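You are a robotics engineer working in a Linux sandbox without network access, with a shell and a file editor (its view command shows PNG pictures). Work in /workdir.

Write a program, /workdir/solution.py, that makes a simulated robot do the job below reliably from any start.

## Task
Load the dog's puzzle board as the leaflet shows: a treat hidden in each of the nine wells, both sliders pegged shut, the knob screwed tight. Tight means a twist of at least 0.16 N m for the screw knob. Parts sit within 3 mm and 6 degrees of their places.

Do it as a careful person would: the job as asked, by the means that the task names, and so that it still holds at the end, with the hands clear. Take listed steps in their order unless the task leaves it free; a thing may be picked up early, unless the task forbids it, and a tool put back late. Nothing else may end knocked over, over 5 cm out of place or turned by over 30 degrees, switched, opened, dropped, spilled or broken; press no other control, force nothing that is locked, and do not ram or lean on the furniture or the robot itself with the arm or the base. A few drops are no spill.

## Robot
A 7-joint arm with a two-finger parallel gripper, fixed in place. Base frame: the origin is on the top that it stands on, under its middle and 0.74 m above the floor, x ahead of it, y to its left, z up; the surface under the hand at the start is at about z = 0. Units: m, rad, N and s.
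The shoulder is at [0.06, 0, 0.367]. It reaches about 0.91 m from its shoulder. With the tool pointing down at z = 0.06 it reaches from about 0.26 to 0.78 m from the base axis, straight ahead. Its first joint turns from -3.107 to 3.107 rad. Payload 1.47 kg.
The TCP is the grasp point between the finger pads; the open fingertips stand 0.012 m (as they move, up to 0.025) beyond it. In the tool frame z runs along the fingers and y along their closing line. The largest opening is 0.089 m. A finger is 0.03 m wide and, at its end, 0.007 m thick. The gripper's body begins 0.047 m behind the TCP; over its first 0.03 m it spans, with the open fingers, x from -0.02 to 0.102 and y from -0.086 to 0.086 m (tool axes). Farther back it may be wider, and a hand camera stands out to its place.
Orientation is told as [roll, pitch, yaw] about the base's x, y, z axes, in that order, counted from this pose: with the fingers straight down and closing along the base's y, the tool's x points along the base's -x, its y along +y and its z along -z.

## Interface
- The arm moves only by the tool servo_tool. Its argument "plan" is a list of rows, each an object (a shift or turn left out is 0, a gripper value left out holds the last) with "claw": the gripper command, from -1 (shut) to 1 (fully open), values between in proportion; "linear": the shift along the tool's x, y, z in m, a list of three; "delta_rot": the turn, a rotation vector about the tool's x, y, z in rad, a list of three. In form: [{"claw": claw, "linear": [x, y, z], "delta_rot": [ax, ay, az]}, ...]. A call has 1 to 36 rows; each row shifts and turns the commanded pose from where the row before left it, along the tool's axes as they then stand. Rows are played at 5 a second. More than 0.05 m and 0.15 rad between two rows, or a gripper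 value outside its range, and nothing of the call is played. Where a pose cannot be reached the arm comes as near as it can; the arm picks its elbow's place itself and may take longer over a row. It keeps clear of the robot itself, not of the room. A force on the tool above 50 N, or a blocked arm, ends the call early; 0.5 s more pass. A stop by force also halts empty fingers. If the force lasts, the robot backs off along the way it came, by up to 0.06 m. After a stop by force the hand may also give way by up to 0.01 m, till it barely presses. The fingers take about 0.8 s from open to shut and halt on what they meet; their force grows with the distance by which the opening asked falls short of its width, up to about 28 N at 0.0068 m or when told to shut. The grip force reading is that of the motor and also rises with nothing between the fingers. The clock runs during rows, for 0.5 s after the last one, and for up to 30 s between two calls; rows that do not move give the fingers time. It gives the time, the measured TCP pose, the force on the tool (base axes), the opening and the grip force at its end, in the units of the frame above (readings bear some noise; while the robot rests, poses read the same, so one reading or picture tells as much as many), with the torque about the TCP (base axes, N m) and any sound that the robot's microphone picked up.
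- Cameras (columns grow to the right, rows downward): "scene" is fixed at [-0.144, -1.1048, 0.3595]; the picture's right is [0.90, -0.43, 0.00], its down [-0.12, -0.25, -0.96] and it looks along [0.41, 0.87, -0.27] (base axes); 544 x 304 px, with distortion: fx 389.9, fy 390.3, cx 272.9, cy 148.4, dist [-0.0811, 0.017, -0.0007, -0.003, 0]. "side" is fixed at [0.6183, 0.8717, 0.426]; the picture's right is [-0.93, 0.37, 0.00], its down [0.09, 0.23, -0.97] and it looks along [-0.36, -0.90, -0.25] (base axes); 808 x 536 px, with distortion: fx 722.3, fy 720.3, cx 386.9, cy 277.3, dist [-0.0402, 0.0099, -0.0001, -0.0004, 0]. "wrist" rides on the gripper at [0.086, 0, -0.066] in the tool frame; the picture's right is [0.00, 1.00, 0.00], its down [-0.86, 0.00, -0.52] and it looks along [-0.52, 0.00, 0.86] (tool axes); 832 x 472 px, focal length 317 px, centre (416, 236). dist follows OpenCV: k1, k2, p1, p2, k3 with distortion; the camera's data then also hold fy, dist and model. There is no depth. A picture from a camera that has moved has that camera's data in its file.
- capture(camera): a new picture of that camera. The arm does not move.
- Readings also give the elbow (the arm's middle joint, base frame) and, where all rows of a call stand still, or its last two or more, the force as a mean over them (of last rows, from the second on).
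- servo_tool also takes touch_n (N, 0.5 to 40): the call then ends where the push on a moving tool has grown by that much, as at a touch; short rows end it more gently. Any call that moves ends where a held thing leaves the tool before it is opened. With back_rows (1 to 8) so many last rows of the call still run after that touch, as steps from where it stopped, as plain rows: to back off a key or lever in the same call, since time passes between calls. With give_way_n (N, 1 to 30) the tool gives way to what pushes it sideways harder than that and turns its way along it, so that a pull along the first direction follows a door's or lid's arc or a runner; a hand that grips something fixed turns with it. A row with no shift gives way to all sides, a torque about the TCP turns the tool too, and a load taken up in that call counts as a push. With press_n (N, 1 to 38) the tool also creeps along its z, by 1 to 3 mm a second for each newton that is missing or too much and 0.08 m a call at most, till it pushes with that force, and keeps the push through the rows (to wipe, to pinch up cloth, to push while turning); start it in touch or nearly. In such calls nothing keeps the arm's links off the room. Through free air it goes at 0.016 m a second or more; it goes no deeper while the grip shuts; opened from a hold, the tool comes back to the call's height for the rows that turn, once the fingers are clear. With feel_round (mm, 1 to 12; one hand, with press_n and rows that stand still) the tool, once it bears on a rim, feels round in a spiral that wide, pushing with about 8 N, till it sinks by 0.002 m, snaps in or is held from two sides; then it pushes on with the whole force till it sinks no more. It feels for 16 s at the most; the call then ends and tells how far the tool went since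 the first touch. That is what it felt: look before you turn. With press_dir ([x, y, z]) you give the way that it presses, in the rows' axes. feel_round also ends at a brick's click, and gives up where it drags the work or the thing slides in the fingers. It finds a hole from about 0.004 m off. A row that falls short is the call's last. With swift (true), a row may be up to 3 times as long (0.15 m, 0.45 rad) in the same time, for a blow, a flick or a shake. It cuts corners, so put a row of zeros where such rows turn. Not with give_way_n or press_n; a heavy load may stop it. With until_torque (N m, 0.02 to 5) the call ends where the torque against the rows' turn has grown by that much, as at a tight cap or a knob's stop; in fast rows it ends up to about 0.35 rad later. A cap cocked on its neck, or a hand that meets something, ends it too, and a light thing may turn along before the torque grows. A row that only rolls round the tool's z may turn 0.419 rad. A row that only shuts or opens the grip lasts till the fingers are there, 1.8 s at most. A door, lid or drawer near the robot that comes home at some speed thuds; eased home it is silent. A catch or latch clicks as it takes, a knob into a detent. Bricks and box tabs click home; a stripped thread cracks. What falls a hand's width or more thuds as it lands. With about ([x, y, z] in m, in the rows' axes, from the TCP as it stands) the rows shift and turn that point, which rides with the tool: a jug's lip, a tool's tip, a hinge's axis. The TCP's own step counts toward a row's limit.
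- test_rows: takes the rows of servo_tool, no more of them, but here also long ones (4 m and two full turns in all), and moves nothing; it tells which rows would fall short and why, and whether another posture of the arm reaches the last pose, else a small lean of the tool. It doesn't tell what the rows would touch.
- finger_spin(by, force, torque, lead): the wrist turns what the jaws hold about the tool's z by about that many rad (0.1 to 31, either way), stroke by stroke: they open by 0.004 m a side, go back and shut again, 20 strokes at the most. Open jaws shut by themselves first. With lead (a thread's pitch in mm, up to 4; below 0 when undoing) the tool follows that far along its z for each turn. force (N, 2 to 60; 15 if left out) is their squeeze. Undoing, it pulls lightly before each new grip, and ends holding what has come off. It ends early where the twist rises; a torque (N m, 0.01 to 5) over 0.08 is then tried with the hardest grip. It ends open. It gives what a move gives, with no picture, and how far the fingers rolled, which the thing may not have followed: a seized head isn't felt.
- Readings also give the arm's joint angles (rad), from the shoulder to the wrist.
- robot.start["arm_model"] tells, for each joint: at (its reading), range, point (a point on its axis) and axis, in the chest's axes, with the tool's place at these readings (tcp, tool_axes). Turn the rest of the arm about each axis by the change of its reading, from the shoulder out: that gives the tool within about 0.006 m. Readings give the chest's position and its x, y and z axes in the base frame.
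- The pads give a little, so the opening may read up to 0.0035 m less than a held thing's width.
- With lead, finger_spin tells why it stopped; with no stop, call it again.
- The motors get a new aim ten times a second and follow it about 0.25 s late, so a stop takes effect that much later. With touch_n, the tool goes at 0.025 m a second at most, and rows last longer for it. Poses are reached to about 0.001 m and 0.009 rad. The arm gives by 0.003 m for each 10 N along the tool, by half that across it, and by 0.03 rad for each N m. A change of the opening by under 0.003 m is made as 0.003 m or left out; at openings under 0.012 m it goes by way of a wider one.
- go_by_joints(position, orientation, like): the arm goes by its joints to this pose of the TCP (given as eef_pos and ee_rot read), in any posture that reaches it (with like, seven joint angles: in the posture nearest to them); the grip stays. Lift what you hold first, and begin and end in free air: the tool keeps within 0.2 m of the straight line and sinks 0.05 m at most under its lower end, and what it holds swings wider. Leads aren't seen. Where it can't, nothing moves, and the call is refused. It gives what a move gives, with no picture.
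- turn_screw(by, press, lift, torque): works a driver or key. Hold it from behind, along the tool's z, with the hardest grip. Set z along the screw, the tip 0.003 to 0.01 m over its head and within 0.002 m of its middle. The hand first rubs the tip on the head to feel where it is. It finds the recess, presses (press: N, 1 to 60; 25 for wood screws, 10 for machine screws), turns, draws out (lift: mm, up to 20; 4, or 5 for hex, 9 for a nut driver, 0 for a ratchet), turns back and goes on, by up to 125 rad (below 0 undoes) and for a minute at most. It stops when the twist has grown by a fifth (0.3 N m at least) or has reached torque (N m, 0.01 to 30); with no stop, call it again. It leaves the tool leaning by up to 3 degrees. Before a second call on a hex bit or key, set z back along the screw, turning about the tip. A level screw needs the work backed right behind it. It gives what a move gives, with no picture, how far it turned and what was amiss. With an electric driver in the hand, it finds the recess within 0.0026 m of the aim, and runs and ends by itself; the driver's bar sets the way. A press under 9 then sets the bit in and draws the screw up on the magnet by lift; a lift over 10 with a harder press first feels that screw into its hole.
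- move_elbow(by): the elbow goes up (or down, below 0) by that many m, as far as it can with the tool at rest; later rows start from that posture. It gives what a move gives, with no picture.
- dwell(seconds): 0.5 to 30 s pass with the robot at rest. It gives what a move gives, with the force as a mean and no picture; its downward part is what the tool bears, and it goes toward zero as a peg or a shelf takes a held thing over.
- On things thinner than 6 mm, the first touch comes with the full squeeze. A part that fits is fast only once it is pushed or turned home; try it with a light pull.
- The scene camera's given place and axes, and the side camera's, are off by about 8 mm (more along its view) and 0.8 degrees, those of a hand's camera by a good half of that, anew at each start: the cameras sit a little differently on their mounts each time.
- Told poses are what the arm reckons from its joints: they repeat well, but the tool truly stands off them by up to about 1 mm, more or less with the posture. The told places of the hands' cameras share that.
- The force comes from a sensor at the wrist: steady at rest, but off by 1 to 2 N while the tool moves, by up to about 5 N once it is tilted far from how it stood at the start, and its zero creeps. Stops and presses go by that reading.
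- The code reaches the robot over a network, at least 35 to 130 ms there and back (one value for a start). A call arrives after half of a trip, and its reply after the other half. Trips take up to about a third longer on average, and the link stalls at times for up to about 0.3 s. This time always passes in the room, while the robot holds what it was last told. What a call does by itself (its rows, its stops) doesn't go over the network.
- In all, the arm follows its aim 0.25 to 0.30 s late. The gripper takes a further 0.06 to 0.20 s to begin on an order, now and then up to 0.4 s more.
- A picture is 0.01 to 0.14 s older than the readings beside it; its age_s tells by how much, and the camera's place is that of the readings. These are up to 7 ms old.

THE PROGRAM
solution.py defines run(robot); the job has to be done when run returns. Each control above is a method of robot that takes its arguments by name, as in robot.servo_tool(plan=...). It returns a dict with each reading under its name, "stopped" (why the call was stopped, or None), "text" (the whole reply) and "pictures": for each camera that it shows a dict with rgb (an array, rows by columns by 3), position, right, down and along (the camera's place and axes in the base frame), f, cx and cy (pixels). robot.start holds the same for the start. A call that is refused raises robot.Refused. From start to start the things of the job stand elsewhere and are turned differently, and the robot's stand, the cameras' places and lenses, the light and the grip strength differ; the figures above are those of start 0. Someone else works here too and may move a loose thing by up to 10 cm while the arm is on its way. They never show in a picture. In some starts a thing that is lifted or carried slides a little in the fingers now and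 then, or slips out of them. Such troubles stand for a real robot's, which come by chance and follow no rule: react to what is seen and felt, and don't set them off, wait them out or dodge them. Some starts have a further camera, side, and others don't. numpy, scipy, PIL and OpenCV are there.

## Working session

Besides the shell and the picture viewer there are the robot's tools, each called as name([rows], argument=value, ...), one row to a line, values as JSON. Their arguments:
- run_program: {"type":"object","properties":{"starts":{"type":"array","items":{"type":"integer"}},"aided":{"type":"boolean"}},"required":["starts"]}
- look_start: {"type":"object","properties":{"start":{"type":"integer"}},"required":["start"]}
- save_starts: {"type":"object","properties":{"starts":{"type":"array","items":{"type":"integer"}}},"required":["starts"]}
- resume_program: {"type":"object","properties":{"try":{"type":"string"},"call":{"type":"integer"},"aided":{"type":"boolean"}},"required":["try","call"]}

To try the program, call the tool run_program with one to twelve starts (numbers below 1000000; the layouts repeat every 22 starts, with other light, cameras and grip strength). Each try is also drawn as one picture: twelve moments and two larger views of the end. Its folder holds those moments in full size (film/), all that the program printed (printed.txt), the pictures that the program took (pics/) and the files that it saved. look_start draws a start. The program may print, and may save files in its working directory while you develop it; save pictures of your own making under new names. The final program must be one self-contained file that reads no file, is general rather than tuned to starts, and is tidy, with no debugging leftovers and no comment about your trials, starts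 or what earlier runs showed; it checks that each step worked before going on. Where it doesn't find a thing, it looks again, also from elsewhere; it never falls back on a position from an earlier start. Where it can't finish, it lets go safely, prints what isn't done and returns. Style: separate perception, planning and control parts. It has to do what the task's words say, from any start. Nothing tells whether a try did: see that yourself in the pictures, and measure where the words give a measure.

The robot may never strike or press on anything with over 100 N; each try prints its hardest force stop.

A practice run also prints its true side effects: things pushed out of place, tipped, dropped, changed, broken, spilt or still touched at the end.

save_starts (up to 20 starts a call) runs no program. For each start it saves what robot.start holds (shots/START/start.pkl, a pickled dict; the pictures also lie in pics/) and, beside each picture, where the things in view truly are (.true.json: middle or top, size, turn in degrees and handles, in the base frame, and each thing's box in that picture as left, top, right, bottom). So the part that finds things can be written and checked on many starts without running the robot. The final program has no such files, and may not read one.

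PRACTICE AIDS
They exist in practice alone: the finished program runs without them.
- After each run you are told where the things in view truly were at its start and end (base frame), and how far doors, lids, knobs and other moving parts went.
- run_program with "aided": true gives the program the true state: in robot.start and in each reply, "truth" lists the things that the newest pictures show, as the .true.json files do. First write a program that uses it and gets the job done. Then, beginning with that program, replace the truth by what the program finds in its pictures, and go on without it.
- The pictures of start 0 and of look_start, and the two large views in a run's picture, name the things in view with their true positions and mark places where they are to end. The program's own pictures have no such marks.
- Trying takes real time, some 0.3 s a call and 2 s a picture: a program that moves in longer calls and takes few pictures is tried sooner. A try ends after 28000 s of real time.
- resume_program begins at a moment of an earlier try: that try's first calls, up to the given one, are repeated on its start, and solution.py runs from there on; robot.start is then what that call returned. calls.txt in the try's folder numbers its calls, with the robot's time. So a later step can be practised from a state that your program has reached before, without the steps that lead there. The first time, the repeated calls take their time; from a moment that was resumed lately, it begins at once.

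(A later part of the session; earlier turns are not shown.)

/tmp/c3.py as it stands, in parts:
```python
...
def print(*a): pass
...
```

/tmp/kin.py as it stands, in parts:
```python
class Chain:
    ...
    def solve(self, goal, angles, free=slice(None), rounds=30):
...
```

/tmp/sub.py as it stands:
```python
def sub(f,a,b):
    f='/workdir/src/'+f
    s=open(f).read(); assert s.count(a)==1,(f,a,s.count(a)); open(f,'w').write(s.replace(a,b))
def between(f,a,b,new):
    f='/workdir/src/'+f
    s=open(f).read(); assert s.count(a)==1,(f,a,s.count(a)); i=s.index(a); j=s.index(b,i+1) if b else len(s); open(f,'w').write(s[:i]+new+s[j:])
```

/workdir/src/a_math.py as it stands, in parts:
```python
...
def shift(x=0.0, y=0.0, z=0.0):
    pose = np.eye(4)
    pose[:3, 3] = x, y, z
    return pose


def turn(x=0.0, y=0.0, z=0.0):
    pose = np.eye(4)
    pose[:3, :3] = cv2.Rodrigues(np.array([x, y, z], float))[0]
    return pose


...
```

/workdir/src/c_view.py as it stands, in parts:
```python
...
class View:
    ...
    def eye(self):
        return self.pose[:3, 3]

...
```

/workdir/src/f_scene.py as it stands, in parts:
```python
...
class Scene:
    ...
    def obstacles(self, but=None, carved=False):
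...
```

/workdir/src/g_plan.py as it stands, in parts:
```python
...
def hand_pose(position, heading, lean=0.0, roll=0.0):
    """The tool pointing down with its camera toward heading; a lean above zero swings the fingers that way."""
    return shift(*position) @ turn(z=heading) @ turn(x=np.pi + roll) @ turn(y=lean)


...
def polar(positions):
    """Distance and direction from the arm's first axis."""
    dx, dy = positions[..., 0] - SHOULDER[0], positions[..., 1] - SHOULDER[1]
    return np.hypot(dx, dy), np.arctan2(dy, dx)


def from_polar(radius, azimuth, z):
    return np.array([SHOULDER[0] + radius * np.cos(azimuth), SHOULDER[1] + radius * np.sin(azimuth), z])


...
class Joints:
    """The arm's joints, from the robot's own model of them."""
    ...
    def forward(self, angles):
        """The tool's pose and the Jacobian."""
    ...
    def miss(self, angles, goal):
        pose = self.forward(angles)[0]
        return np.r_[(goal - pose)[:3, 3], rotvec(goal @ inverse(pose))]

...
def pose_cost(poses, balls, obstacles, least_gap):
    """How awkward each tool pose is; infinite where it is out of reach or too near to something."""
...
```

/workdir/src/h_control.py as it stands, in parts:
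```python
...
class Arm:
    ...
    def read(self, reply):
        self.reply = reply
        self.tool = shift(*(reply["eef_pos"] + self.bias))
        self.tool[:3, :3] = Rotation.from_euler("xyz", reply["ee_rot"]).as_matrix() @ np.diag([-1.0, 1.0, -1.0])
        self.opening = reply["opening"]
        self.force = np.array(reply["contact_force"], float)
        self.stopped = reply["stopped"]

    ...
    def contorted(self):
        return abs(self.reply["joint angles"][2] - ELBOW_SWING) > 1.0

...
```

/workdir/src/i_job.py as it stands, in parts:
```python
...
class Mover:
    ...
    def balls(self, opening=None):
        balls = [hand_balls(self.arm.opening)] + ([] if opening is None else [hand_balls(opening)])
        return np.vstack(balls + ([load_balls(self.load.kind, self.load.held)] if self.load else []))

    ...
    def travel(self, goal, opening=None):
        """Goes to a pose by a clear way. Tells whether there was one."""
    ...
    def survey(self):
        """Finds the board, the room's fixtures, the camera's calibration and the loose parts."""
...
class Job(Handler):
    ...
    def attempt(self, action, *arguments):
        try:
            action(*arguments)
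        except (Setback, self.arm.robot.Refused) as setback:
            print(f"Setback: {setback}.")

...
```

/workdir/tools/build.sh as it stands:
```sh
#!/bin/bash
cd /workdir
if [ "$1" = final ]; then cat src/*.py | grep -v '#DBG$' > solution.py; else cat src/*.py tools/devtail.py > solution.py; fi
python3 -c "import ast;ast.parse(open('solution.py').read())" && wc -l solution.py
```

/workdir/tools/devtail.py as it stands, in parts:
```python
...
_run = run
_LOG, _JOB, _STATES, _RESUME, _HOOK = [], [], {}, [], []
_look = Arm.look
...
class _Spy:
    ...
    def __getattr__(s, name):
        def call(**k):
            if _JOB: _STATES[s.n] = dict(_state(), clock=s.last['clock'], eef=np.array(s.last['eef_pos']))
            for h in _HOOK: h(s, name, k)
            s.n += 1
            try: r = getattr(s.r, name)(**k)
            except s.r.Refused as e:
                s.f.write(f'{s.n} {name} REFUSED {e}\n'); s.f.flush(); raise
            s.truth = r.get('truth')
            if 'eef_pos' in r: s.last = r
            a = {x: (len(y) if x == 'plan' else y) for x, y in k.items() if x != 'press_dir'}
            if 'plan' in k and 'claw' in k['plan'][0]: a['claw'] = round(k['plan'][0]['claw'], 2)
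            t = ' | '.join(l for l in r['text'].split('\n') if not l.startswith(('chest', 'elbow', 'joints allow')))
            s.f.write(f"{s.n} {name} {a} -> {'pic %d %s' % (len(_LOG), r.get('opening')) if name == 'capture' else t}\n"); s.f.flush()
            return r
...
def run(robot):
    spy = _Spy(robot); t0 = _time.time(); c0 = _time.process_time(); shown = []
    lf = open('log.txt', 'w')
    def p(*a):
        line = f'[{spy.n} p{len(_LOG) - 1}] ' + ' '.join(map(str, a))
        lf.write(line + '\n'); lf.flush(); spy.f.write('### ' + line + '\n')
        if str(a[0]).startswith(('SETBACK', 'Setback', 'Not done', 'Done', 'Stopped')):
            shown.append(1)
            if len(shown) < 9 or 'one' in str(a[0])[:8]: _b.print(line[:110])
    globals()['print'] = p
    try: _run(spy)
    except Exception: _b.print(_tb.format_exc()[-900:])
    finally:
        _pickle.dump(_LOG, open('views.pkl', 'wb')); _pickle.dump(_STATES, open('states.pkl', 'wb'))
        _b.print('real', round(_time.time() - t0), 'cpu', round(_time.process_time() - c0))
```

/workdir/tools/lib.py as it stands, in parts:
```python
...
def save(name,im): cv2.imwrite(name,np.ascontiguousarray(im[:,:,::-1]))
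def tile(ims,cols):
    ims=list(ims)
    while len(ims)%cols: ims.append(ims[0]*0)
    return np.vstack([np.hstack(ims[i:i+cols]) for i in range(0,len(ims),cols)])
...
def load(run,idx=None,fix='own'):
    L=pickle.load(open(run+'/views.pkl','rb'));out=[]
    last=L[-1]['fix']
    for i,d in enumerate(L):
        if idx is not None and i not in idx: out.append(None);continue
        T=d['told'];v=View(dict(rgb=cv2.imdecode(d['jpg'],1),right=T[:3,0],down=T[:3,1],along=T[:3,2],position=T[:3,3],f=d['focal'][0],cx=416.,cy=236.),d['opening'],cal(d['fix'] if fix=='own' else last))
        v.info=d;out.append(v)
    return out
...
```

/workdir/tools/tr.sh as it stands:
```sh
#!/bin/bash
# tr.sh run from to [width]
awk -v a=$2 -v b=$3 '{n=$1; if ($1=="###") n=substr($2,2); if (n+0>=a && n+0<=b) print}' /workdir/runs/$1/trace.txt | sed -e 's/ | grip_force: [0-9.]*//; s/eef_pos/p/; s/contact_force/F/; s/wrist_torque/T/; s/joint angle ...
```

View /workdir/runs/021_start130/film.png

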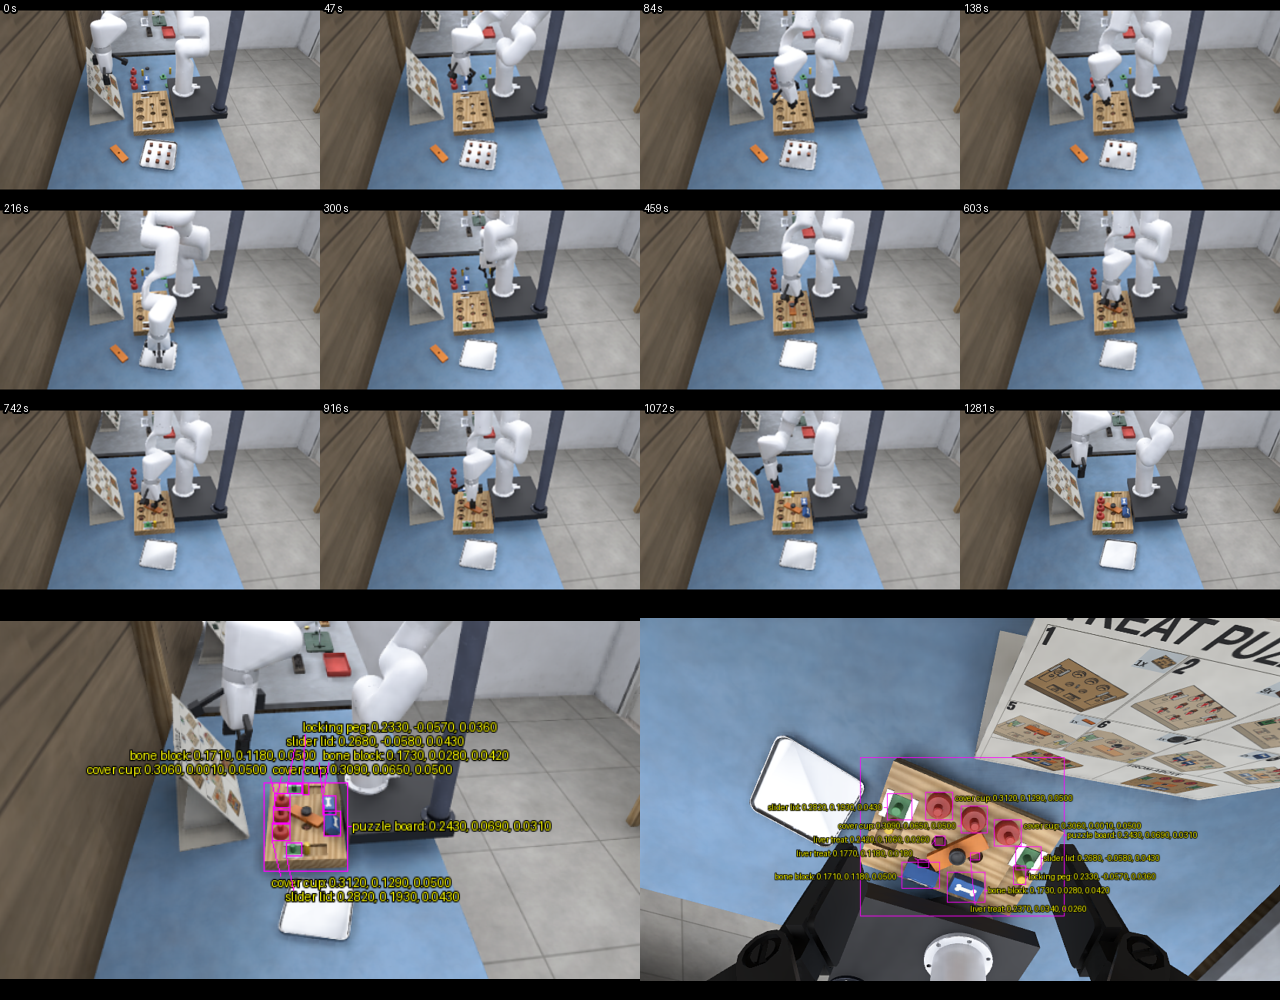

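```bash
cd /workdir && grep stroke runs/021_start130/log.txt | cut -c1-230 | awk 'NR<=6 || NR%4==0 || NR>34'; tools/tr.sh 021_start130 353 368 300
```

```text
[361 p53]   stroke [-0.039  0.117  0.462] [-0.339  0.117  0.362] 0.202 [-3.2 -3.6 14. ] [-0.11, 0.0, 0.0] [0.709, -0.098, -0.616, 3.15, -0.719, 0.089, -0.049] stopped in row 6: the force on the tool changed by
[367 p53]   stroke [-0.739 -0.383  0.262] [-0.739 -0.083 -0.138] 1.567 [-5.1 -0.6  5.1] [-0.02, -0.1, 0.03] [0.567, -0.096, -0.421, 3.17, -0.531, 0.068, 1.182] None
[375 p53]   stroke [-0.539 -0.283  0.462] [-0.539 -0.383  0.362] -0.0 [-0.8  3.8  0.5] [-0.03, -0.11, -0.02] [0.74, -0.101, -0.649, 3.15, -0.716, 0.098, -0.255] stopped in row 1: the force on the tool changed by
[383 p53]   stroke [-0.439  0.717  0.062] [-0.339  0.517 -0.038] 0.145 [-1.5 -0.1  5.7] [-0.05, -0.03, -0.02] [0.721, -0.094, -0.614, 3.15, -0.679, 0.091, -0.131] stopped in row 5: the force on the tool changed by
[390 p53]   stroke [-0.739  0.217  0.662] [ 0.061 -1.783  0.362] 1.577 [-2.5 -8.   3.6] [-0.27, -0.08, 0.04] [0.648, -0.101, -0.525, 3.157, -0.595, 0.093, 1.227] None
[397 p53]   stroke [-1.139 -0.283 -0.238] [-1.339 -0.583 -0.238] 0.0 [-5.8 -0.8 14.6] [-0.1, 0.04, 0.0] [0.693, -0.098, -0.583, 3.156, -0.653, 0.091, -0.297] stopped in row 1: the force on the tool changed by
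[410 p53]   stroke [-1.039  0.917  0.062] [-0.139 -1.483 -0.338] 1.578 [-2.1 -9.1  4.8] [-0.02, -0.16, 0.05] [0.581, -0.093, -0.457, 3.161, -0.607, 0.077, 1.243] None
[437 p53]   stroke [-2.439 -0.183 -0.438] [-1.739 -1.583 -0.838] 1.574 [-3.7 -4.9  3. ] [-0.21, 0.01, 0.02] [0.548, -0.089, -0.426, 3.166, -0.613, 0.07, 1.244] None
[464 p53]   stroke [-2.139  0.317 -0.638] [-0.639 -1.483 -0.638] 0.894 [-0.4  0.3  0.3] [-0.08, -0.02, -0.03] [0.55, -0.089, -0.415, 3.164, -0.572, 0.068, 0.534] stopped in row 19: the force on the tool changed b
[487 p53]   stroke [-2.739  0.317 -0.038] [-1.839 -2.883 -0.338] 1.572 [-5.2 -8.4  4.2] [-0.09, -0.25, 0.06] [0.578, -0.096, -0.456, 3.164, -0.6, 0.084, 1.23] None
[518 p53]   stroke [-3.839  0.017 -0.238] [-3.239 -1.183 -0.938] 1.565 [-4.5  0.9  1.7] [-0.03, 0.0, 0.02] [0.52, -0.091, -0.384, 3.166, -0.614, 0.075, 1.25] None
[547 p53]   stroke [-1.339  0.317  0.462] [ 0.561 -1.183  0.062] 0.756 [-1.1 -1.3  3.4] [-0.15, -0.08, -0.01] [0.593, -0.094, -0.469, 3.157, -0.621, 0.084, 0.436] stopped in row 16: the force on the tool changed b
[574 p53]   stroke [-2.239 -0.083  0.262] [-2.239 -0.183  0.162] 0.0 [-4.6  0.4  8.2] [-0.07, -0.02, -0.01] [0.592, -0.098, -0.48, 3.168, -0.63, 0.068, -0.316] stopped in row 1: the force on the tool changed by
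[593 p53]   stroke [-3.639 -0.083 -1.138] [-2.839 -1.883 -1.738] 1.571 [-4.2 -4.5  0.2] [-0.06, -0.08, 0.03] [0.524, -0.087, -0.377, 3.168, -0.553, 0.072, 1.213] None
[600 p53]   stroke [-3.039  0.617  0.162] [-1.739 -2.683 -0.238] 1.569 [-3.3 -9.5  6. ] [-0.22, -0.02, 0.05] [0.494, -0.096, -0.356, 3.17, -0.569, 0.075, 1.211] None
[608 p53]   stroke [-2.739  0.817  0.062] [-1.739 -1.683 -0.638] 1.167 [-1.8  3.1  0.2] [0.03, -0.11, -0.02] [0.616, -0.094, -0.494, 3.164, -0.595, 0.08, 0.815] stopped in row 24: the force on the tool changed b
[616 p53]   stroke [-3.739  0.217  0.762] [-1.939 -1.083 -0.038] 1.266 [-7.7 -3.8 22.7] [-0.19, 0.08, 0.03] [0.518, -0.098, -0.37, 3.17, -0.553, 0.075, 0.906] stopped in row 26: the force on the tool changed b
[624 p53]   stroke [-3.639  0.317 -0.238] [-3.639  0.017 -0.238] -0.0 [ 1.7  2.7 -4.7] [0.0, -0.21, -0.02] [0.757, -0.101, -0.675, 3.152, -0.759, 0.098, -0.225] stopped in row 1: the force on the tool changed by
[631 p53]   stroke [-3.339 -0.083 -0.638] [-0.039  0.117 -2.238] 1.574 [-0.4  0.1 -7. ] [-0.13, -0.16, 0.0] [0.531, -0.073, -0.37, 3.164, -0.522, 0.054, 1.197] stopped in row 30: the force on the tool changed b
[639 p53]   stroke [-3.739  0.817 -0.138] [-3.639  0.617 -0.138] 0.007 [ 1.9  3.  -5.4] [-0.02, -0.17, -0.02] [0.801, -0.099, -0.728, 3.15, -0.78, 0.094, -0.199] stopped in row 2: the force on the tool changed by
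[648 p53]   stroke [-3.239  1.217  0.262] [-3.139  1.017  0.062] 0.674 [-1.   0.7  0. ] [-0.06, -0.09, -0.19] [0.611, -0.105, -0.466, 3.168, -0.569, 0.084, 0.321] stopped in row 14: the torque grew by the amount a
[654 p53]   stroke [-3.239  0.917 -0.438] [-3.639  0.417 -0.438] 0.118 [-0.2  2.5  0. ] [-0.05, -0.16, -0.03] [0.644, -0.096, -0.532, 3.161, -0.674, 0.082, -0.164] stopped in row 14: the torque grew by the amount a
353 {'plan': 1,'claw': -0.02} -> p: [0.243,0.0695,0.1078] | r: [0.0,0.0,-2.07] | F: [-0.5,0.2,0.5] | T: [-0.02,-0.09,0.0] | o: 0.0432 | J: [0.84,-0.41,-0.822,3.156,-0.846,0.401,-0.206]
354 {'plan': 2} -> p: [0.2437,0.0685,0.0979] | r: [0.0,-0.002,-2.078] | F: [-0.5,0.3,0.5] | T: [-0.04,-0.08,0.0] | o: 0.0432 | J: [0.857,-0.302,-0.838,3.149,-0.853,0.298,-0.19]
355 {'plan': 8,'touch_n': 6} -> p: [0.2428,0.0695,0.0792] | r: [0.007,0.0,-2.079] | F: [-0.3,0.0,0.6] | T: [-0.01,-0.05,0.0] | o: 0.0432 | J: [0.887,-0.087,-0.833,3.135,-0.857,0.091,-0.152]
356 {'plan': 1} -> p: [0.2425,0.0693,0.0803] | r: [-0.005,0.005,-2.079] | F: [-0.5,0.2,0.4] | T: [-0.02,-0.08,0.0] | o: 0.0432 | J: [0.911,-0.106,-0.859,3.142,-0.798,0.103,-0.213]
357 go_by_joints {'position': [0.24260175996555108,0.06977921326398474,0.08033606211967373],'orientation': [-0.004999999999999893,0.004999999999999893,-2.0789999999999997],'like': [0.752139160214126,-0.1014618317075841,-0.659,3.1553106899157237,-0.6749694046701328,0.08878019548760492,-0.294518813776
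358 go_by_joints {'position': [0.24260175996555108,0.06977921326398474,0.08033606211967373],'orientation': [-0.004999999999999893,0.004999999999999893,-2.0789999999999997],'like': [0.6966268047494627,-0.10039663615449088,-0.588,3.1586613200509,-0.6276869398486506,0.08275713144243077,-0.3255546217482
359 {'plan': 1} -> p: [0.2427,0.0693,0.0802] | r: [0.0,-0.003,-2.079] | F: [-0.8,0.2,0.5] | T: [-0.04,-0.12,0.0] | o: 0.0432 | J: [0.768,-0.099,-0.674,3.147,-0.712,0.099,-0.258]
360 {'plan': 1,'claw': -1.0} -> p: [0.2428,0.0691,0.0803] | r: [0.0,-0.003,-2.079] | F: [1.6,0.2,-0.1] | T: [-0.04,-0.1,0.0] | o: 0.0297 | J: [0.766,-0.101,-0.674,3.147,-0.712,0.101,-0.258]
361 {'plan': 30,'touch_n': 15,'until_torque': 0.22} -> p: [0.2425,0.0691,0.0802] | r: [0.003,0.0,-2.281] | F: [-3.2,-3.6,14.0] | T: [-0.11,0.0,0.0] | o: 0.0297 | J: [0.709,-0.098,-0.616,3.15,-0.719,0.089,-0.049] | stopped in row 6: touch
### [361 p53]   stroke [-0.039  0.117  0.462] [-0.339  0.117  0.362] 0.202 [-3.2 -3.6 14. ] [-0.11,0.0,0.0] [0.709,-0.098,-0.616,3.15,-0.719,0.089,-0.049] stopped in row 6: the force on the tool changed by
362 {'plan': 1,'claw': -0.02} -> p: [0.2422,0.0688,0.0801] | r: [0.003,0.0,-2.281] | F: [-0.5,0.3,0.6] | T: [-0.05,-0.09,0.0] | o: 0.0435 | J: [0.707,-0.098,-0.616,3.152,-0.721,0.089,-0.049]
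363 {'plan': 3} -> p: [0.2436,0.069,0.0804] | r: [0.004,0.002,-2.077] | F: [-0.3,0.4,0.4] | T: [-0.06,-0.05,0.0] | o: 0.0435 | J: [0.735,-0.094,-0.649,3.147,-0.733,0.087,-0.246]
364 go_by_joints {'position': [0.2437017599655511,0.06947921326398475,0.08043606211967373],'orientation': [0.0040000000000000036,0.002000000000000224,-2.077],'like': [0.6556565090231954,-0.09358281502287767,-0.549,3.153339701241386,-0.6718235530459639,0.08086379479811101,-0.286367964443663]} -> p: [
365 {'plan': 1} -> p: [0.2424,0.0688,0.0801] | r: [0.004,0.002,-2.077] | F: [-0.4,0.1,0.6] | T: [-0.03,-0.06,0.0] | o: 0.0435 | J: [0.728,-0.096,-0.646,3.15,-0.744,0.087,-0.239]
366 {'plan': 1,'claw': -1.0} -> p: [0.2421,0.0686,0.0801] | r: [0.004,0.002,-2.077] | F: [-0.2,1.8,0.3] | T: [0.03,-0.1,0.02] | o: 0.0292 | J: [0.728,-0.098,-0.648,3.15,-0.742,0.087,-0.241]
367 {'plan': 30,'touch_n': 15,'until_torque': 0.22} -> p: [0.2421,0.0689,0.0797] | r: [-0.005,-0.002,2.639] | F: [-5.1,-0.6,5.1] | T: [-0.02,-0.1,0.03] | o: 0.0292 | J: [0.567,-0.096,-0.421,3.17,-0.531,0.068,1.182]
### [367 p53]   stroke [-0.739 -0.383  0.262] [-0.739 -0.083 -0.138] 1.567 [-5.1 -0.6  5.1] [-0.02,-0.1,0.03] [0.567,-0.096,-0.421,3.17,-0.531,0.068,1.182] None
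368 {'plan': 1,'claw': -0.02} -> p: [0.2421,0.0689,0.0797] | r: [-0.005,0.0,2.639] | F: [-0.3,0.5,0.5] | T: [-0.07,-0.05,0.0] | o: 0.0432 | J: [0.562,-0.096,-0.417,3.17,-0.538,0.066,1.185]
```

```bash
cd /workdir && ls runs/021_start130/film; python - <<'E'
exec(open('/workdir/tools/lib.py').read())
fs=sorted(glob.glob('/workdir/runs/021_start130/film/*'))
ims=[cv2.imread(f)[:,:,::-1] for f in fs]
print([i.shape for i in ims])
V=load('/workdir/runs/021_start130',[52,53,54,56,57,58])
a=[cv2.resize(ims[k][110:250,170:370],(416,291),interpolation=cv2.INTER_CUBIC)[:236] if 0 else cv2.resize(ims[k][120:233,170:370],(416,236),interpolation=cv2.INTER_CUBIC) for k in (6,7,8)]
b=[cv2.resize(V[k].rgb,(416,236),interpolation=cv2.INTER_AREA) for k in (52,53,54,56,57,58)]
save('/tmp/a.png',tile(a+b,3))
E
```

```text
00_0s.png
01_47s.png
02_84s.png
03_138s.png
04_216s.png
05_300s.png
06_459s.png
07_603s.png
08_742s.png
09_916s.png
10_1072s.png
11_1281s.png
[(400, 640, 3), (400, 640, 3), (400, 640, 3), (400, 640, 3), (400, 640, 3), (400, 640, 3), (400, 640, 3), (400, 640, 3), (400, 640, 3), (400, 640, 3), (400, 640, 3), (400, 640, 3)]
```

View /tmp/a.png

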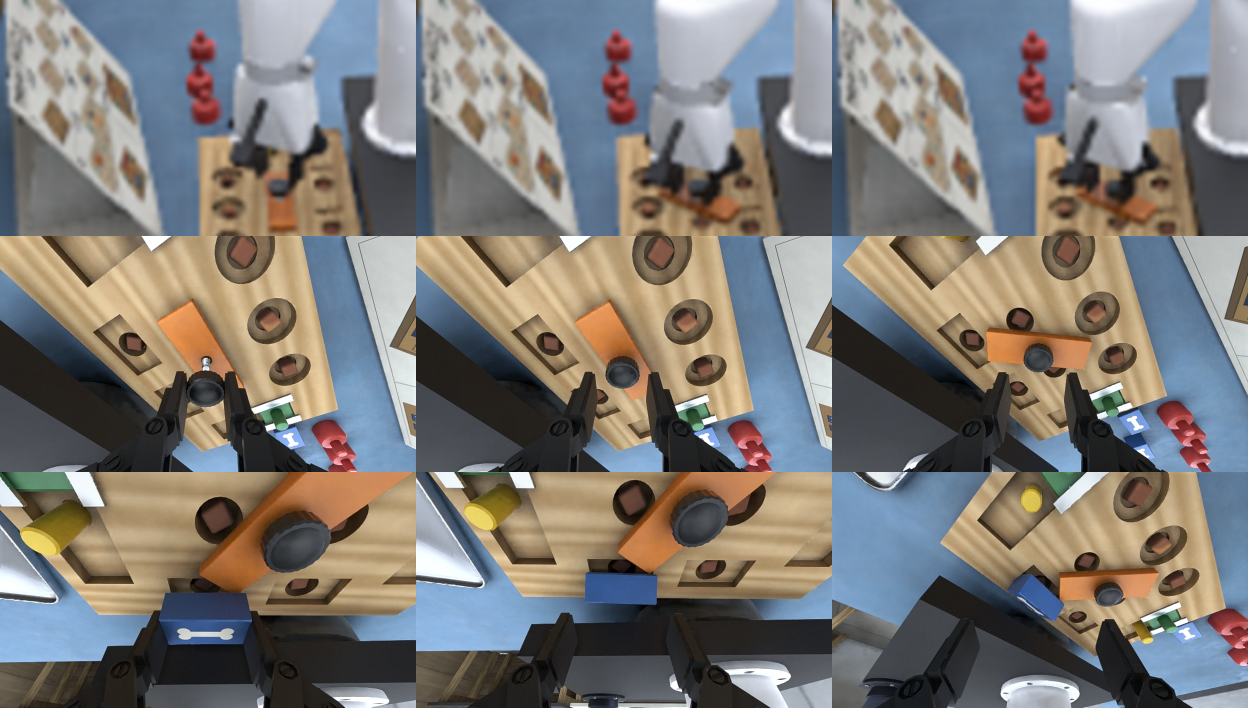

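```bash
cd /workdir && cp -r src /tmp/src_021 && python - <<'E'
exec(open('/tmp/sub.py').read())
sub('/workdir/tools/devtail.py',"""            s.truth = r.get('truth')
""","""            s.truth = r.get('truth')
            if name in ('servo_tool', 'go_by_joints'): _MOVES.append(dict(n=s.n, name=name, k=k, q0=s.last['joint angles'], q1=r['joint angles'], t=r['clock'] - s.last['clock'], stopped=r['stopped'], p0=(s.last['eef_pos'], s.last['ee_rot']), p1=(r['eef_pos'], r['ee_rot'])))
""")
sub('/workdir/tools/devtail.py',"_LOG, _JOB, _STATES, _RESUME, _HOOK = [], [], {}, [], []","_LOG, _JOB, _STATES, _RESUME, _HOOK, _MOVES = [], [], {}, [], [], []")
sub('/workdir/tools/devtail.py',"_pickle.dump(_STATES, open('states.pkl', 'wb'))","_pickle.dump(_STATES, open('states.pkl', 'wb')); _pickle.dump((_MOVES, {k: robot.start.get(k) for k in ('arm_model', 'chest position')}), open('moves.pkl', 'wb'))")
sub('/workdir/tools/devtail.py',"""        _b.print('real',""","""        if 'hardest press' in spy.last['text']: _b.print('ARM PRESSED', spy.last['text'].split('hardest press')[1][:50])
        _b.print('real',""")
E
cat > dev.py <<'E'
def _run(robot):
    job = Job(robot); job.survey(); arm = job.arm
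    rng = np.random.default_rng(int(abs(robot.start['eef_pos'][0]) * 1e4))
    az0 = polar(job.scene.board[:3, 3])[1]
    done = 0
    for _ in range(400):
        r, az = rng.uniform(0.2, 0.7), az0 + rng.uniform(-1.0, 1.0)
        goal = hand_pose(from_polar(r, az, rng.uniform(0.13, 0.2)), az + rng.uniform(-2.4, 2.4), rng.choice([0, 0, 0, -0.3, 0.3, 0.5, -0.5]))
        if not np.isfinite(pose_cost(goal[None], job.balls(), job.scene.obstacles(), 0.05)[0]): continue
        try: job.travel(goal)
        except Setback as e: print('Setback', e)
        if arm.contorted(): job.attempt(job.stand_off)
        done += 1
        if done >= 36: break
E
tools/build.sh
```

```text
2420 solution.pyTraceback (most recent call last):
  File "<stdin>", line 2, in <module>
  File "<string>", line 3, in sub
FileNotFoundError: [Errno 2] No such file or directory: '/workdir/src//workdir/tools/devtail.py'
```

run_program(starts=[130,129], aided=true)

```text
start 130: the program ran to its end; ended at 246 s after 164 calls; force stops 0; side effects: none; picture: runs/022_start130/film.png
truly, at the start (base frame, m): puzzle board middle [0.248, 0.07, 0.031], turned -89.0 degrees; liver treat middle [0.197, 0.415, 0.012], turned -115.0 degrees; liver treat middle [0.186, 0.37, 0.012], turned -98.0 degrees; liver treat middle [0.175, 0.325, 0.012], turned -104.0 degrees; liver treat middle [0.242, 0.404, 0.012], turned -110.0 degrees; liver treat middle [0.231, 0.359, 0.012], turned -93.0 degrees; liver treat middle [0.22, 0.314, 0.012], turned -99.0 degrees; liver treat middle [0.287, 0.392, 0.012], turned -105.0 degrees; liver treat middle [0.276, 0.348, 0.012], turned -111.0 degrees; liver treat middle [0.264, 0.303, 0.012], turned -94.0 degrees; cover cup middle [0.345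, -0.187, 0.024], turned -22.0 degrees; cover cup middle [0.355, -0.26, 0.024], turned 0.0 degrees; cover cup middle [0.351, -0.362, 0.024], turned -4.0 degrees; bone block middle [0.283, -0.15, 0.013], turned -88.0 degrees; bone block middle [0.263, -0.257, 0.013], turned -90.0 degrees; slider lid middle [0.122, -0.187, 0.016], turned -84.0 degrees
truly, at the end (base frame, m): puzzle board middle [0.248, 0.07, 0.031], turned -89.0 degrees; liver treat middle [0.197, 0.415, 0.012], turned -115.0 degrees; liver treat middle [0.186, 0.37, 0.012], turned -98.0 degrees; liver treat middle [0.175, 0.325, 0.012], turned -104.0 degrees; liver treat middle [0.242, 0.404, 0.012], turned -110.0 degrees; liver treat middle [0.231, 0.359, 0.012], turned -93.0 degrees; liver treat middle [0.22, 0.314, 0.012], turned -99.0 degrees; liver treat middle [0.287, 0.392, 0.012], turned -105.0 degrees; liver treat middle [0.276, 0.348, 0.012], turned -111.0 degrees; liver treat middle [0.264, 0.303, 0.012], turned -94.0 degrees; cover cup middle [0.345, -0.187, 0.024], turned -22.0 degrees; cover cup middle [0.355, -0.26, 0.024], turned 0.0 degrees; cover cup middle [0.351, -0.362, 0.024], turned -4.0 degrees; bone block middle [0.283, -0.15, 0.013], turned -88.0 degrees; bone block middle [0.263, -0.257, 0.013], turned -90.0 degrees; slider lid middle [0.122, -0.187, 0.016], turned -84.0 degrees
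[101 p8] Setback: it found no way there; nothing moved.
real 145 cpu 7

start 129: the program ran to its end; ended at 293 s after 178 calls; force stops 0; side effects: none; picture: runs/022_start129/film.png
truly, at the start (base frame, m): puzzle board middle [0.306, -0.159, 0.031], turned -94.0 degrees; liver treat middle [0.199, 0.21, 0.012], turned -103.0 degrees; liver treat middle [0.197, 0.164, 0.012], turned -86.0 degrees; liver treat middle [0.195, 0.118, 0.012], turned -92.0 degrees; liver treat middle [0.245, 0.208, 0.012], turned -98.0 degrees; liver treat middle [0.243, 0.162, 0.012], turned -81.0 degrees; liver treat middle [0.241, 0.116, 0.012], turned -87.0 degrees; liver treat middle [0.291, 0.206, 0.012], turned -93.0 degrees; liver treat middle [0.289, 0.16, 0.012], turned -99.0 degrees; liver treat middle [0.287, 0.114, 0.012], turned -82.0 degrees; cover cup middle [0.465, -0.375, 0.024], turned 4.0 degrees; cover cup middle [0.395, -0.418, 0.024], turned 6.0 degrees; cover cup middle [0.467, -0.502, 0.024], turned -24.0 degrees; bone block middle [0.274, -0.376, 0.013], turned -89.0 degrees; bone block middle [0.282, -0.462, 0.013], turned -87.0 degrees; slider lid middle [0.122, -0.307, 0.016], turned -59.0 degrees
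truly, at the end (base frame, m): puzzle board middle [0.306, -0.159, 0.031], turned -94.0 degrees; liver treat middle [0.199, 0.21, 0.012], turned -103.0 degrees; liver treat middle [0.197, 0.164, 0.012], turned -86.0 degrees; liver treat middle [0.195, 0.118, 0.012], turned -92.0 degrees; liver treat middle [0.245, 0.208, 0.012], turned -98.0 degrees; liver treat middle [0.243, 0.162, 0.012], turned -81.0 degrees; liver treat middle [0.241, 0.116, 0.012], turned -87.0 degrees; liver treat middle [0.291, 0.206, 0.012], turned -93.0 degrees; liver treat middle [0.289, 0.16, 0.012], turned -99.0 degrees; liver treat middle [0.287, 0.114, 0.012], turned -82.0 degrees; cover cup middle [0.465, -0.375, 0.024], turned 4.0 degrees; cover cup middle [0.395, -0.418, 0.024], turned 6.0 degrees; cover cup middle [0.467, -0.502, 0.024], turned -24.0 degrees; bone block middle [0.274, -0.376, 0.013], turned -89.0 degrees; bone block middle [0.282, -0.462, 0.013], turned -87.0 degrees; slider lid middle [0.122, -0.307, 0.016], turned -59.0 degrees
real 165 cpu 8
```

```bash
cd /workdir && cat /tmp/sub.py && python - <<'E'
exec(open('/tmp/sub.py').read())
f='../tools/devtail.py'
sub(f,"""            s.truth = r.get('truth')
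""","""            s.truth = r.get('truth')
            if name in ('servo_tool', 'go_by_joints'): _MOVES.append(dict(n=s.n, name=name, k=k, q0=before['joint angles'], q1=r['joint angles'], t=r['clock'] - before['clock'], stopped=r['stopped'], p0=(before['eef_pos'], before['ee_rot']), p1=(r['eef_pos'], r['ee_rot'])))
""")
sub(f,"            s.n += 1\n","            s.n += 1; before = s.last\n")
sub(f,"_LOG, _JOB, _STATES, _RESUME, _HOOK = [], [], {}, [], []","_LOG, _JOB, _STATES, _RESUME, _HOOK, _MOVES = [], [], {}, [], [], []")
sub(f,"_pickle.dump(_STATES, open('states.pkl', 'wb'))","_pickle.dump(_STATES, open('states.pkl', 'wb')); _pickle.dump((_MOVES, {k: robot.start.get(k) for k in ('arm_model', 'chest position')}), open('moves.pkl', 'wb'))")
sub(f,"""        _b.print('real',""","""        if 'hardest press' in spy.last['text']: _b.print('ARM PRESSED', spy.last['text'].split('hardest press')[1][:50])
        _b.print('real',""")
E
sed -i 's/except Setback as e/except (Setback, robot.Refused) as e/' dev.py; tools/build.sh && grep -c _MOVES solution.py; grep REFUSED runs/022_start130/trace.txt; tools/tr.sh 022_start130 97 102 600
```

```text
def sub(f,a,b):
    f='/workdir/src/'+f
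    s=open(f).read(); assert s.count(a)==1,(f,a,s.count(a)); open(f,'w').write(s.replace(a,b))
def between(f,a,b,new):
    f='/workdir/src/'+f
    s=open(f).read(); assert s.count(a)==1,(f,a,s.count(a)); i=s.index(a); j=s.index(b,i+1) if b else len(s); open(f,'w').write(s[:i]+new+s[j:])
2422 solution.py
3
97 go_by_joints REFUSED it found no way there; nothing moved
98 go_by_joints REFUSED it found no way there; nothing moved
101 go_by_joints REFUSED it found no way there; nothing moved
97 go_by_joints REFUSED it found no way there; nothing moved
98 go_by_joints REFUSED it found no way there; nothing moved
99 test_rows {'plan': 5} -> every row is in reach
100 {'plan': 5} -> p: [0.2391,0.3122,0.3393] | r: [0.003,0.197,-2.093] | F: [-0.5,-0.6,0.9] | T: [0.06,-0.04,0.0] | o: 0.0888 | J: [2.005,-0.066,-0.908,2.021,3.063,-0.965,-3.056]
101 go_by_joints REFUSED it found no way there; nothing moved
### [101 p8] Setback: it found no way there; nothing moved.
102 test_rows {'plan': 11} -> every row is in reach
```

run_program(starts=[130,129], aided=true)

```text
start 130: the program ran to its end; ended at 233 s after 157 calls; force stops 0; side effects: none; picture: runs/023_start130/film.png
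truly, at the start (base frame, m): puzzle board middle [0.248, 0.07, 0.031], turned -89.0 degrees; liver treat middle [0.197, 0.415, 0.012], turned -115.0 degrees; liver treat middle [0.186, 0.37, 0.012], turned -98.0 degrees; liver treat middle [0.175, 0.325, 0.012], turned -104.0 degrees; liver treat middle [0.242, 0.404, 0.012], turned -110.0 degrees; liver treat middle [0.231, 0.359, 0.012], turned -93.0 degrees; liver treat middle [0.22, 0.314, 0.012], turned -99.0 degrees; liver treat middle [0.287, 0.392, 0.012], turned -105.0 degrees; liver treat middle [0.276, 0.348, 0.012], turned -111.0 degrees; liver treat middle [0.264, 0.303, 0.012], turned -94.0 degrees; cover cup middle [0.345, -0.187, 0.024], turned -22.0 degrees; cover cup middle [0.355, -0.26, 0.024], turned 0.0 degrees; cover cup middle [0.351, -0.362, 0.024], turned -4.0 degrees; bone block middle [0.283, -0.15, 0.013], turned -88.0 degrees; bone block middle [0.263, -0.257, 0.013], turned -90.0 degrees; slider lid middle [0.122, -0.187, 0.016], turned -84.0 degrees
truly, at the end (base frame, m): puzzle board middle [0.248, 0.07, 0.031], turned -89.0 degrees; liver treat middle [0.197, 0.415, 0.012], turned -115.0 degrees; liver treat middle [0.186, 0.37, 0.012], turned -98.0 degrees; liver treat middle [0.175, 0.325, 0.012], turned -104.0 degrees; liver treat middle [0.242, 0.404, 0.012], turned -110.0 degrees; liver treat middle [0.231, 0.359, 0.012], turned -93.0 degrees; liver treat middle [0.22, 0.314, 0.012], turned -99.0 degrees; liver treat middle [0.287, 0.392, 0.012], turned -105.0 degrees; liver treat middle [0.276, 0.348, 0.012], turned -111.0 degrees; liver treat middle [0.264, 0.303, 0.012], turned -94.0 degrees; cover cup middle [0.345, -0.187, 0.024], turned -22.0 degrees; cover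 cup middle [0.355, -0.26, 0.024], turned 0.0 degrees; cover cup middle [0.351, -0.362, 0.024], turned -4.0 degrees; bone block middle [0.283, -0.15, 0.013], turned -88.0 degrees; bone block middle [0.263, -0.257, 0.013], turned -90.0 degrees; slider lid middle [0.122, -0.187, 0.016], turned -84.0 degrees
real 122 cpu 7

start 129: the program ran to its end; ended at 289 s after 176 calls; force stops 0; side effects: none; picture: runs/023_start129/film.png
truly, at the start (base frame, m): puzzle board middle [0.306, -0.159, 0.031], turned -94.0 degrees; liver treat middle [0.199, 0.21, 0.012], turned -103.0 degrees; liver treat middle [0.197, 0.164, 0.012], turned -86.0 degrees; liver treat middle [0.195, 0.118, 0.012], turned -92.0 degrees; liver treat middle [0.245, 0.208, 0.012], turned -98.0 degrees; liver treat middle [0.243, 0.162, 0.012], turned -81.0 degrees; liver treat middle [0.241, 0.116, 0.012], turned -87.0 degrees; liver treat middle [0.291, 0.206, 0.012], turned -93.0 degrees; liver treat middle [0.289, 0.16, 0.012], turned -99.0 degrees; liver treat middle [0.287, 0.114, 0.012], turned -82.0 degrees; cover cup middle [0.465, -0.375, 0.024], turned 4.0 degrees; cover cup middle [0.395, -0.418, 0.024], turned 6.0 degrees; cover cup middle [0.467, -0.502, 0.024], turned -24.0 degrees; bone block middle [0.274, -0.376, 0.013], turned -89.0 degrees; bone block middle [0.282, -0.462, 0.013], turned -87.0 degrees; slider lid middle [0.122, -0.307, 0.016], turned -59.0 degrees
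truly, at the end (base frame, m): puzzle board middle [0.306, -0.159, 0.031], turned -94.0 degrees; liver treat middle [0.199, 0.21, 0.012], turned -103.0 degrees; liver treat middle [0.197, 0.164, 0.012], turned -86.0 degrees; liver treat middle [0.195, 0.118, 0.012], turned -92.0 degrees; liver treat middle [0.245, 0.208, 0.012], turned -98.0 degrees; liver treat middle [0.243, 0.162, 0.012], turned -81.0 degrees; liver treat middle [0.241, 0.116, 0.012], turned -87.0 degrees; liver treat middle [0.291, 0.206, 0.012], turned -93.0 degrees; liver treat middle [0.289, 0.16, 0.012], turned -99.0 degrees; liver treat middle [0.287, 0.114, 0.012], turned -82.0 degrees; cover cup middle [0.465, -0.375, 0.024], turned 4.0 degrees; cover cup middle [0.395, -0.418, 0.024], turned 6.0 degrees; cover cup middle [0.467, -0.502, 0.024], turned -24.0 degrees; bone block middle [0.274, -0.376, 0.013], turned -89.0 degrees; bone block middle [0.282, -0.462, 0.013], turned -87.0 degrees; slider lid middle [0.122, -0.307, 0.016], turned -59.0 degrees
real 146 cpu 8
```

```bash
cd /workdir && : > dev.py && cat > /tmp/ik.py <<'E'
exec(open('/workdir/tools/lib.py').read())
np.set_printoptions(precision=2)
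def sim(J,q,plan,W=np.ones(7),sub=3,damp=1e-5):
    pose=J.forward(q)[0]; q=q.copy(); path=[]
    for row in plan:
        for s in range(sub):
            goal=pose@shift(*(np.array(row['linear'])*(s+1)/sub))@turn(*(np.array(row['delta_rot'])*(s+1)/sub))
            for _ in range(3):
                jac=J.forward(q)[1]
                q=q+W*(jac.T@np.linalg.solve((jac*W)@jac.T+damp*np.eye(6),J.miss(q,goal)))
        pose=goal; path.append(q)
    return np.array(path)
if __name__=='__main__':
  for r in ('023_start129','023_start130'):
    M,st=pickle.load(open(f'/workdir/runs/{r}/moves.pkl','rb')); J=Joints(st)
    for m in M:
        if m['name']!='servo_tool' or len(m['k']['plan'])<5: continue
        q0,q1=np.array(m['q0']),np.array(m['q1'])
        p=sim(J,q0,m['k']['plan'])
        print(m['n'],len(m['k']['plan']),'t %.1f'%(m['t']-0.2*len(m['k']['plan'])),'J3 %.2f -> %.2f pred %.2f'%(q0[2],q1[2],p[-1,2]),' J5 %.2f -> %.2f pred %.2f'%(q0[4],q1[4],p[-1,4]),'err %.2f'%abs(p[-1]-q1).max(),'J4max %.2f J6min %.2f'%(p[:,3].max(),p[:,5].min()))
E
python /tmp/ik.py | awk 'NR%2==0'
```

```text
5 8 t 2.5 J3 -0.03 -> -0.26 pred -0.23  J5 -0.02 -> 0.03 pred 0.03 err 0.02 J4max 2.29 J6min 0.63
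11 8 t 0.9 J3 0.02 -> 0.28 pred 0.27  J5 0.01 -> 0.20 pred 0.20 err 0.01 J4max 2.46 J6min 0.92
18 5 t 0.7 J3 -0.06 -> -0.14 pred -0.15  J5 -0.12 -> -0.06 pred -0.06 err 0.01 J4max 2.80 J6min 0.55
24 16 t 0.9 J3 -0.26 -> -0.37 pred -0.37  J5 -0.03 -> -0.16 pred -0.15 err 0.01 J4max 2.80 J6min 0.46
32 9 t 2.1 J3 -0.11 -> 0.13 pred 0.13  J5 0.05 -> 0.10 pred 0.10 err 0.01 J4max 2.98 J6min 0.65
35 5 t 0.7 J3 0.09 -> 0.27 pred 0.29  J5 0.07 -> 0.17 pred 0.18 err 0.02 J4max 3.05 J6min 0.69
40 10 t 0.7 J3 -0.07 -> -0.35 pred -0.36  J5 -0.08 -> -0.08 pred -0.08 err 0.01 J4max 3.08 J6min 0.93
46 17 t 0.7 J3 -0.46 -> -0.03 pred -0.02  J5 0.47 -> -0.07 pred -0.06 err 0.01 J4max 2.83 J6min 0.63
49 6 t 1.5 J3 -0.04 -> -0.60 pred -0.59  J5 -0.02 -> 0.25 pred 0.25 err 0.01 J4max 2.88 J6min 0.41
53 12 t 0.9 J3 -0.20 -> -0.05 pred -0.04  J5 0.63 -> 0.30 pred 0.31 err 0.01 J4max 2.78 J6min 0.64
58 16 t 0.9 J3 0.07 -> -0.12 pred -0.11  J5 0.03 -> -0.06 pred -0.07 err 0.01 J4max 2.79 J6min 0.62
61 11 t 0.8 J3 -0.26 -> -0.34 pred -0.34  J5 0.55 -> -0.34 pred -0.34 err 0.01 J4max 3.14 J6min 0.57
66 8 t 0.9 J3 -0.91 -> -1.21 pred -1.21  J5 -1.22 -> -1.51 pred -1.51 err 0.00 J4max 3.13 J6min 1.39
73 15 t 0.8 J3 -1.52 -> -0.56 pred -0.57  J5 -0.67 -> -0.42 pred -0.43 err 0.01 J4max 2.73 J6min 0.80
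82 6 t 1.7 J3 -0.09 -> 0.15 pred 0.14  J5 -0.08 -> 0.07 pred 0.07 err 0.01 J4max 3.08 J6min 0.59
86 13 t 0.8 J3 -1.82 -> -0.23 pred -0.25  J5 0.28 -> -0.12 pred -0.14 err 0.03 J4max 2.66 J6min 0.51
93 26 t 1.0 J3 0.43 -> -0.11 pred -0.05  J5 1.10 -> -0.04 pred -0.01 err 0.07 J4max 3.06 J6min 0.44
97 16 t 0.7 J3 -0.14 -> -1.03 pred -1.03  J5 0.68 -> 0.58 pred 0.59 err 0.01 J4max 2.30 J6min 0.14
108 10 t 0.7 J3 -0.09 -> -0.13 pred -0.11  J5 0.39 -> -0.10 pred -0.08 err 0.02 J4max 2.97 J6min 0.61
112 8 t 0.9 J3 -0.27 -> 0.20 pred 0.15  J5 0.08 -> -0.14 pred -0.17 err 0.05 J4max 2.93 J6min 0.64
117 28 t 0.7 J3 -0.07 -> -1.52 pred -1.53  J5 -0.33 -> -0.74 pred -0.77 err 0.03 J4max 2.98 J6min 0.46
125 10 t 0.8 J3 -0.11 -> 0.03 pred -0.01  J5 0.08 -> -0.02 pred 0.01 err 0.04 J4max 2.35 J6min 0.90
130 24 t 0.8 J3 -0.28 -> 0.14 pred 0.16  J5 -0.33 -> -0.13 pred -0.15 err 0.02 J4max 2.41 J6min 0.57
136 36 t 0.8 J3 -0.12 -> 0.41 pred 0.42  J5 0.96 -> -0.52 pred -0.51 err 0.01 J4max 2.76 J6min 0.54
141 28 t 0.8 J3 -0.09 -> -0.39 pred -0.38  J5 -0.92 -> 0.18 pred 0.18 err 0.01 J4max 3.08 J6min 0.60
147 5 t 0.9 J3 -0.26 -> 0.21 pred 0.21  J5 -0.22 -> -0.27 pred -0.27 err 0.00 J4max 3.00 J6min 0.73
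152 8 t 0.6 J3 -0.19 -> -0.50 pred -0.50  J5 -0.34 -> 0.21 pred 0.20 err 0.01 J4max 2.75 J6min 0.69
158 18 t 0.7 J3 0.12 -> 0.10 pred 0.15  J5 -0.19 -> 0.02 pred 0.02 err 0.05 J4max 2.95 J6min 0.48
163 6 t 0.7 J3 -0.12 -> 0.30 pred 0.33  J5 -0.03 -> 0.09 pred 0.10 err 0.04 J4max 2.79 J6min 0.54
169 8 t 0.8 J3 0.14 -> 0.19 pred 0.21  J5 -0.02 -> -0.89 pred -0.88 err 0.02 J4max 2.98 J6min 0.30
176 9 t 0.8 J3 -0.09 -> 0.11 pred 0.14  J5 -0.02 -> -0.04 pred -0.04 err 0.03 J4max 2.66 J6min 0.63
5 8 t 1.5 J3 -0.00 -> 0.29 pred 0.28  J5 0.00 -> 0.15 pred 0.15 err 0.01 J4max 2.42 J6min 0.84
16 7 t 1.6 J3 -0.09 -> -0.30 pred -0.32  J5 -0.06 -> -0.24 pred -0.25 err 0.02 J4max 2.45 J6min 1.04
26 16 t 0.9 J3 0.07 -> -0.29 pred -0.28  J5 0.05 -> -0.22 pred -0.21 err 0.01 J4max 3.08 J6min 0.47
33 9 t 2.8 J3 -0.11 -> -0.24 pred -0.23  J5 -0.10 -> -0.20 pred -0.19 err 0.01 J4max 3.10 J6min 0.66
38 7 t 1.3 J3 -0.21 -> 0.15 pred 0.08  J5 -0.03 -> 0.13 pred 0.07 err 0.08 J4max 3.03 J6min 0.65
41 7 t 0.7 J3 0.10 -> 0.37 pred 0.37  J5 0.07 -> -0.07 pred -0.07 err 0.00 J4max 2.89 J6min 0.66
47 8 t 0.7 J3 -0.29 -> -0.64 pred -0.70  J5 0.11 -> 0.57 pred 0.56 err 0.06 J4max 2.67 J6min 0.59
54 15 t 0.7 J3 -0.04 -> -0.43 pred -0.44  J5 -0.53 -> -0.23 pred -0.24 err 0.01 J4max 3.03 J6min 0.66
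58 14 t 0.6 J3 -0.08 -> 0.23 pred 0.24  J5 0.08 -> -0.13 pred -0.14 err 0.01 J4max 2.77 J6min 0.83
63 12 t 0.7 J3 -0.14 -> 0.02 pred 0.01  J5 -0.12 -> -0.01 pred -0.01 err 0.01 J4max 3.00 J6min 0.53
67 9 t 0.6 J3 -0.10 -> -0.22 pred -0.24  J5 -0.04 -> -0.13 pred -0.14 err 0.02 J4max 2.87 J6min 0.63
70 5 t 0.6 J3 -0.13 -> -0.09 pred -0.03  J5 0.44 -> 0.50 pred 0.47 err 0.05 J4max 2.34 J6min 0.54
74 19 t 0.7 J3 -0.26 -> -0.66 pred -0.63  J5 -0.07 -> -0.53 pred -0.51 err 0.02 J4max 3.02 J6min 0.55
78 6 t 0.8 J3 0.08 -> 0.12 pred 0.11  J5 -0.02 -> -0.11 pred -0.10 err 0.01 J4max 2.24 J6min 0.62
82 21 t 0.7 J3 -0.32 -> 0.24 pred 0.26  J5 -0.32 -> -0.57 pred -0.59 err 0.02 J4max 1.74 J6min 0.61
89 7 t 0.8 J3 0.36 -> 0.02 pred 0.04  J5 0.86 -> 0.48 pred 0.49 err 0.02 J4max 2.97 J6min 0.66
92 6 t 0.8 J3 -0.24 -> 0.01 pred -0.00  J5 0.17 -> 0.31 pred 0.31 err 0.01 J4max 3.04 J6min 0.91
98 5 t 1.4 J3 1.68 -> -0.96 pred 0.47  J5 2.23 -> 3.06 pred 3.18 err 1.50 J4max 2.56 J6min -0.96
105 6 t 0.8 J3 0.04 -> -0.11 pred -0.13  J5 -0.01 -> -0.67 pred -0.68 err 0.02 J4max 2.81 J6min 0.41
109 14 t 0.7 J3 -0.23 -> -0.20 pred -0.22  J5 -0.20 -> -0.06 pred -0.08 err 0.02 J4max 3.04 J6min 0.54
112 9 t 0.9 J3 -0.13 -> -0.33 pred -0.29  J5 0.01 -> -0.45 pred -0.48 err 0.04 J4max 2.56 J6min 0.49
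117 9 t 0.8 J3 -0.11 -> -0.78 pred -0.78  J5 -0.63 -> -0.59 pred -0.60 err 0.02 J4max 3.12 J6min 0.75
125 10 t 0.6 J3 -0.08 -> 0.09 pred 0.08  J5 0.54 -> 0.36 pred 0.37 err 0.01 J4max 2.94 J6min 0.41
131 22 t 0.7 J3 -0.06 -> -0.39 pred -0.39  J5 -0.02 -> 0.32 pred 0.32 err 0.01 J4max 2.78 J6min 0.56
137 8 t 0.7 J3 0.07 -> 0.01 pred -0.00  J5 -0.01 -> -0.02 pred 0.00 err 0.02 J4max 2.54 J6min 0.48
141 16 t 0.7 J3 -0.16 -> 0.13 pred 0.11  J5 -0.06 -> -0.10 pred -0.09 err 0.02 J4max 2.75 J6min 0.64
147 12 t 0.6 J3 -0.09 -> 0.03 pred 0.01  J5 -0.01 -> -0.01 pred -0.00 err 0.02 J4max 2.70 J6min 0.47
151 12 t 0.8 J3 -0.04 -> 0.12 pred 0.09  J5 -0.04 -> 0.38 pred 0.39 err 0.02 J4max 3.08 J6min 0.59
156 8 t 0.7 J3 -0.20 -> 0.34 pred 0.42  J5 0.49 -> 0.18 pred 0.23 err 0.08 J4max 2.88 J6min 0.58
```

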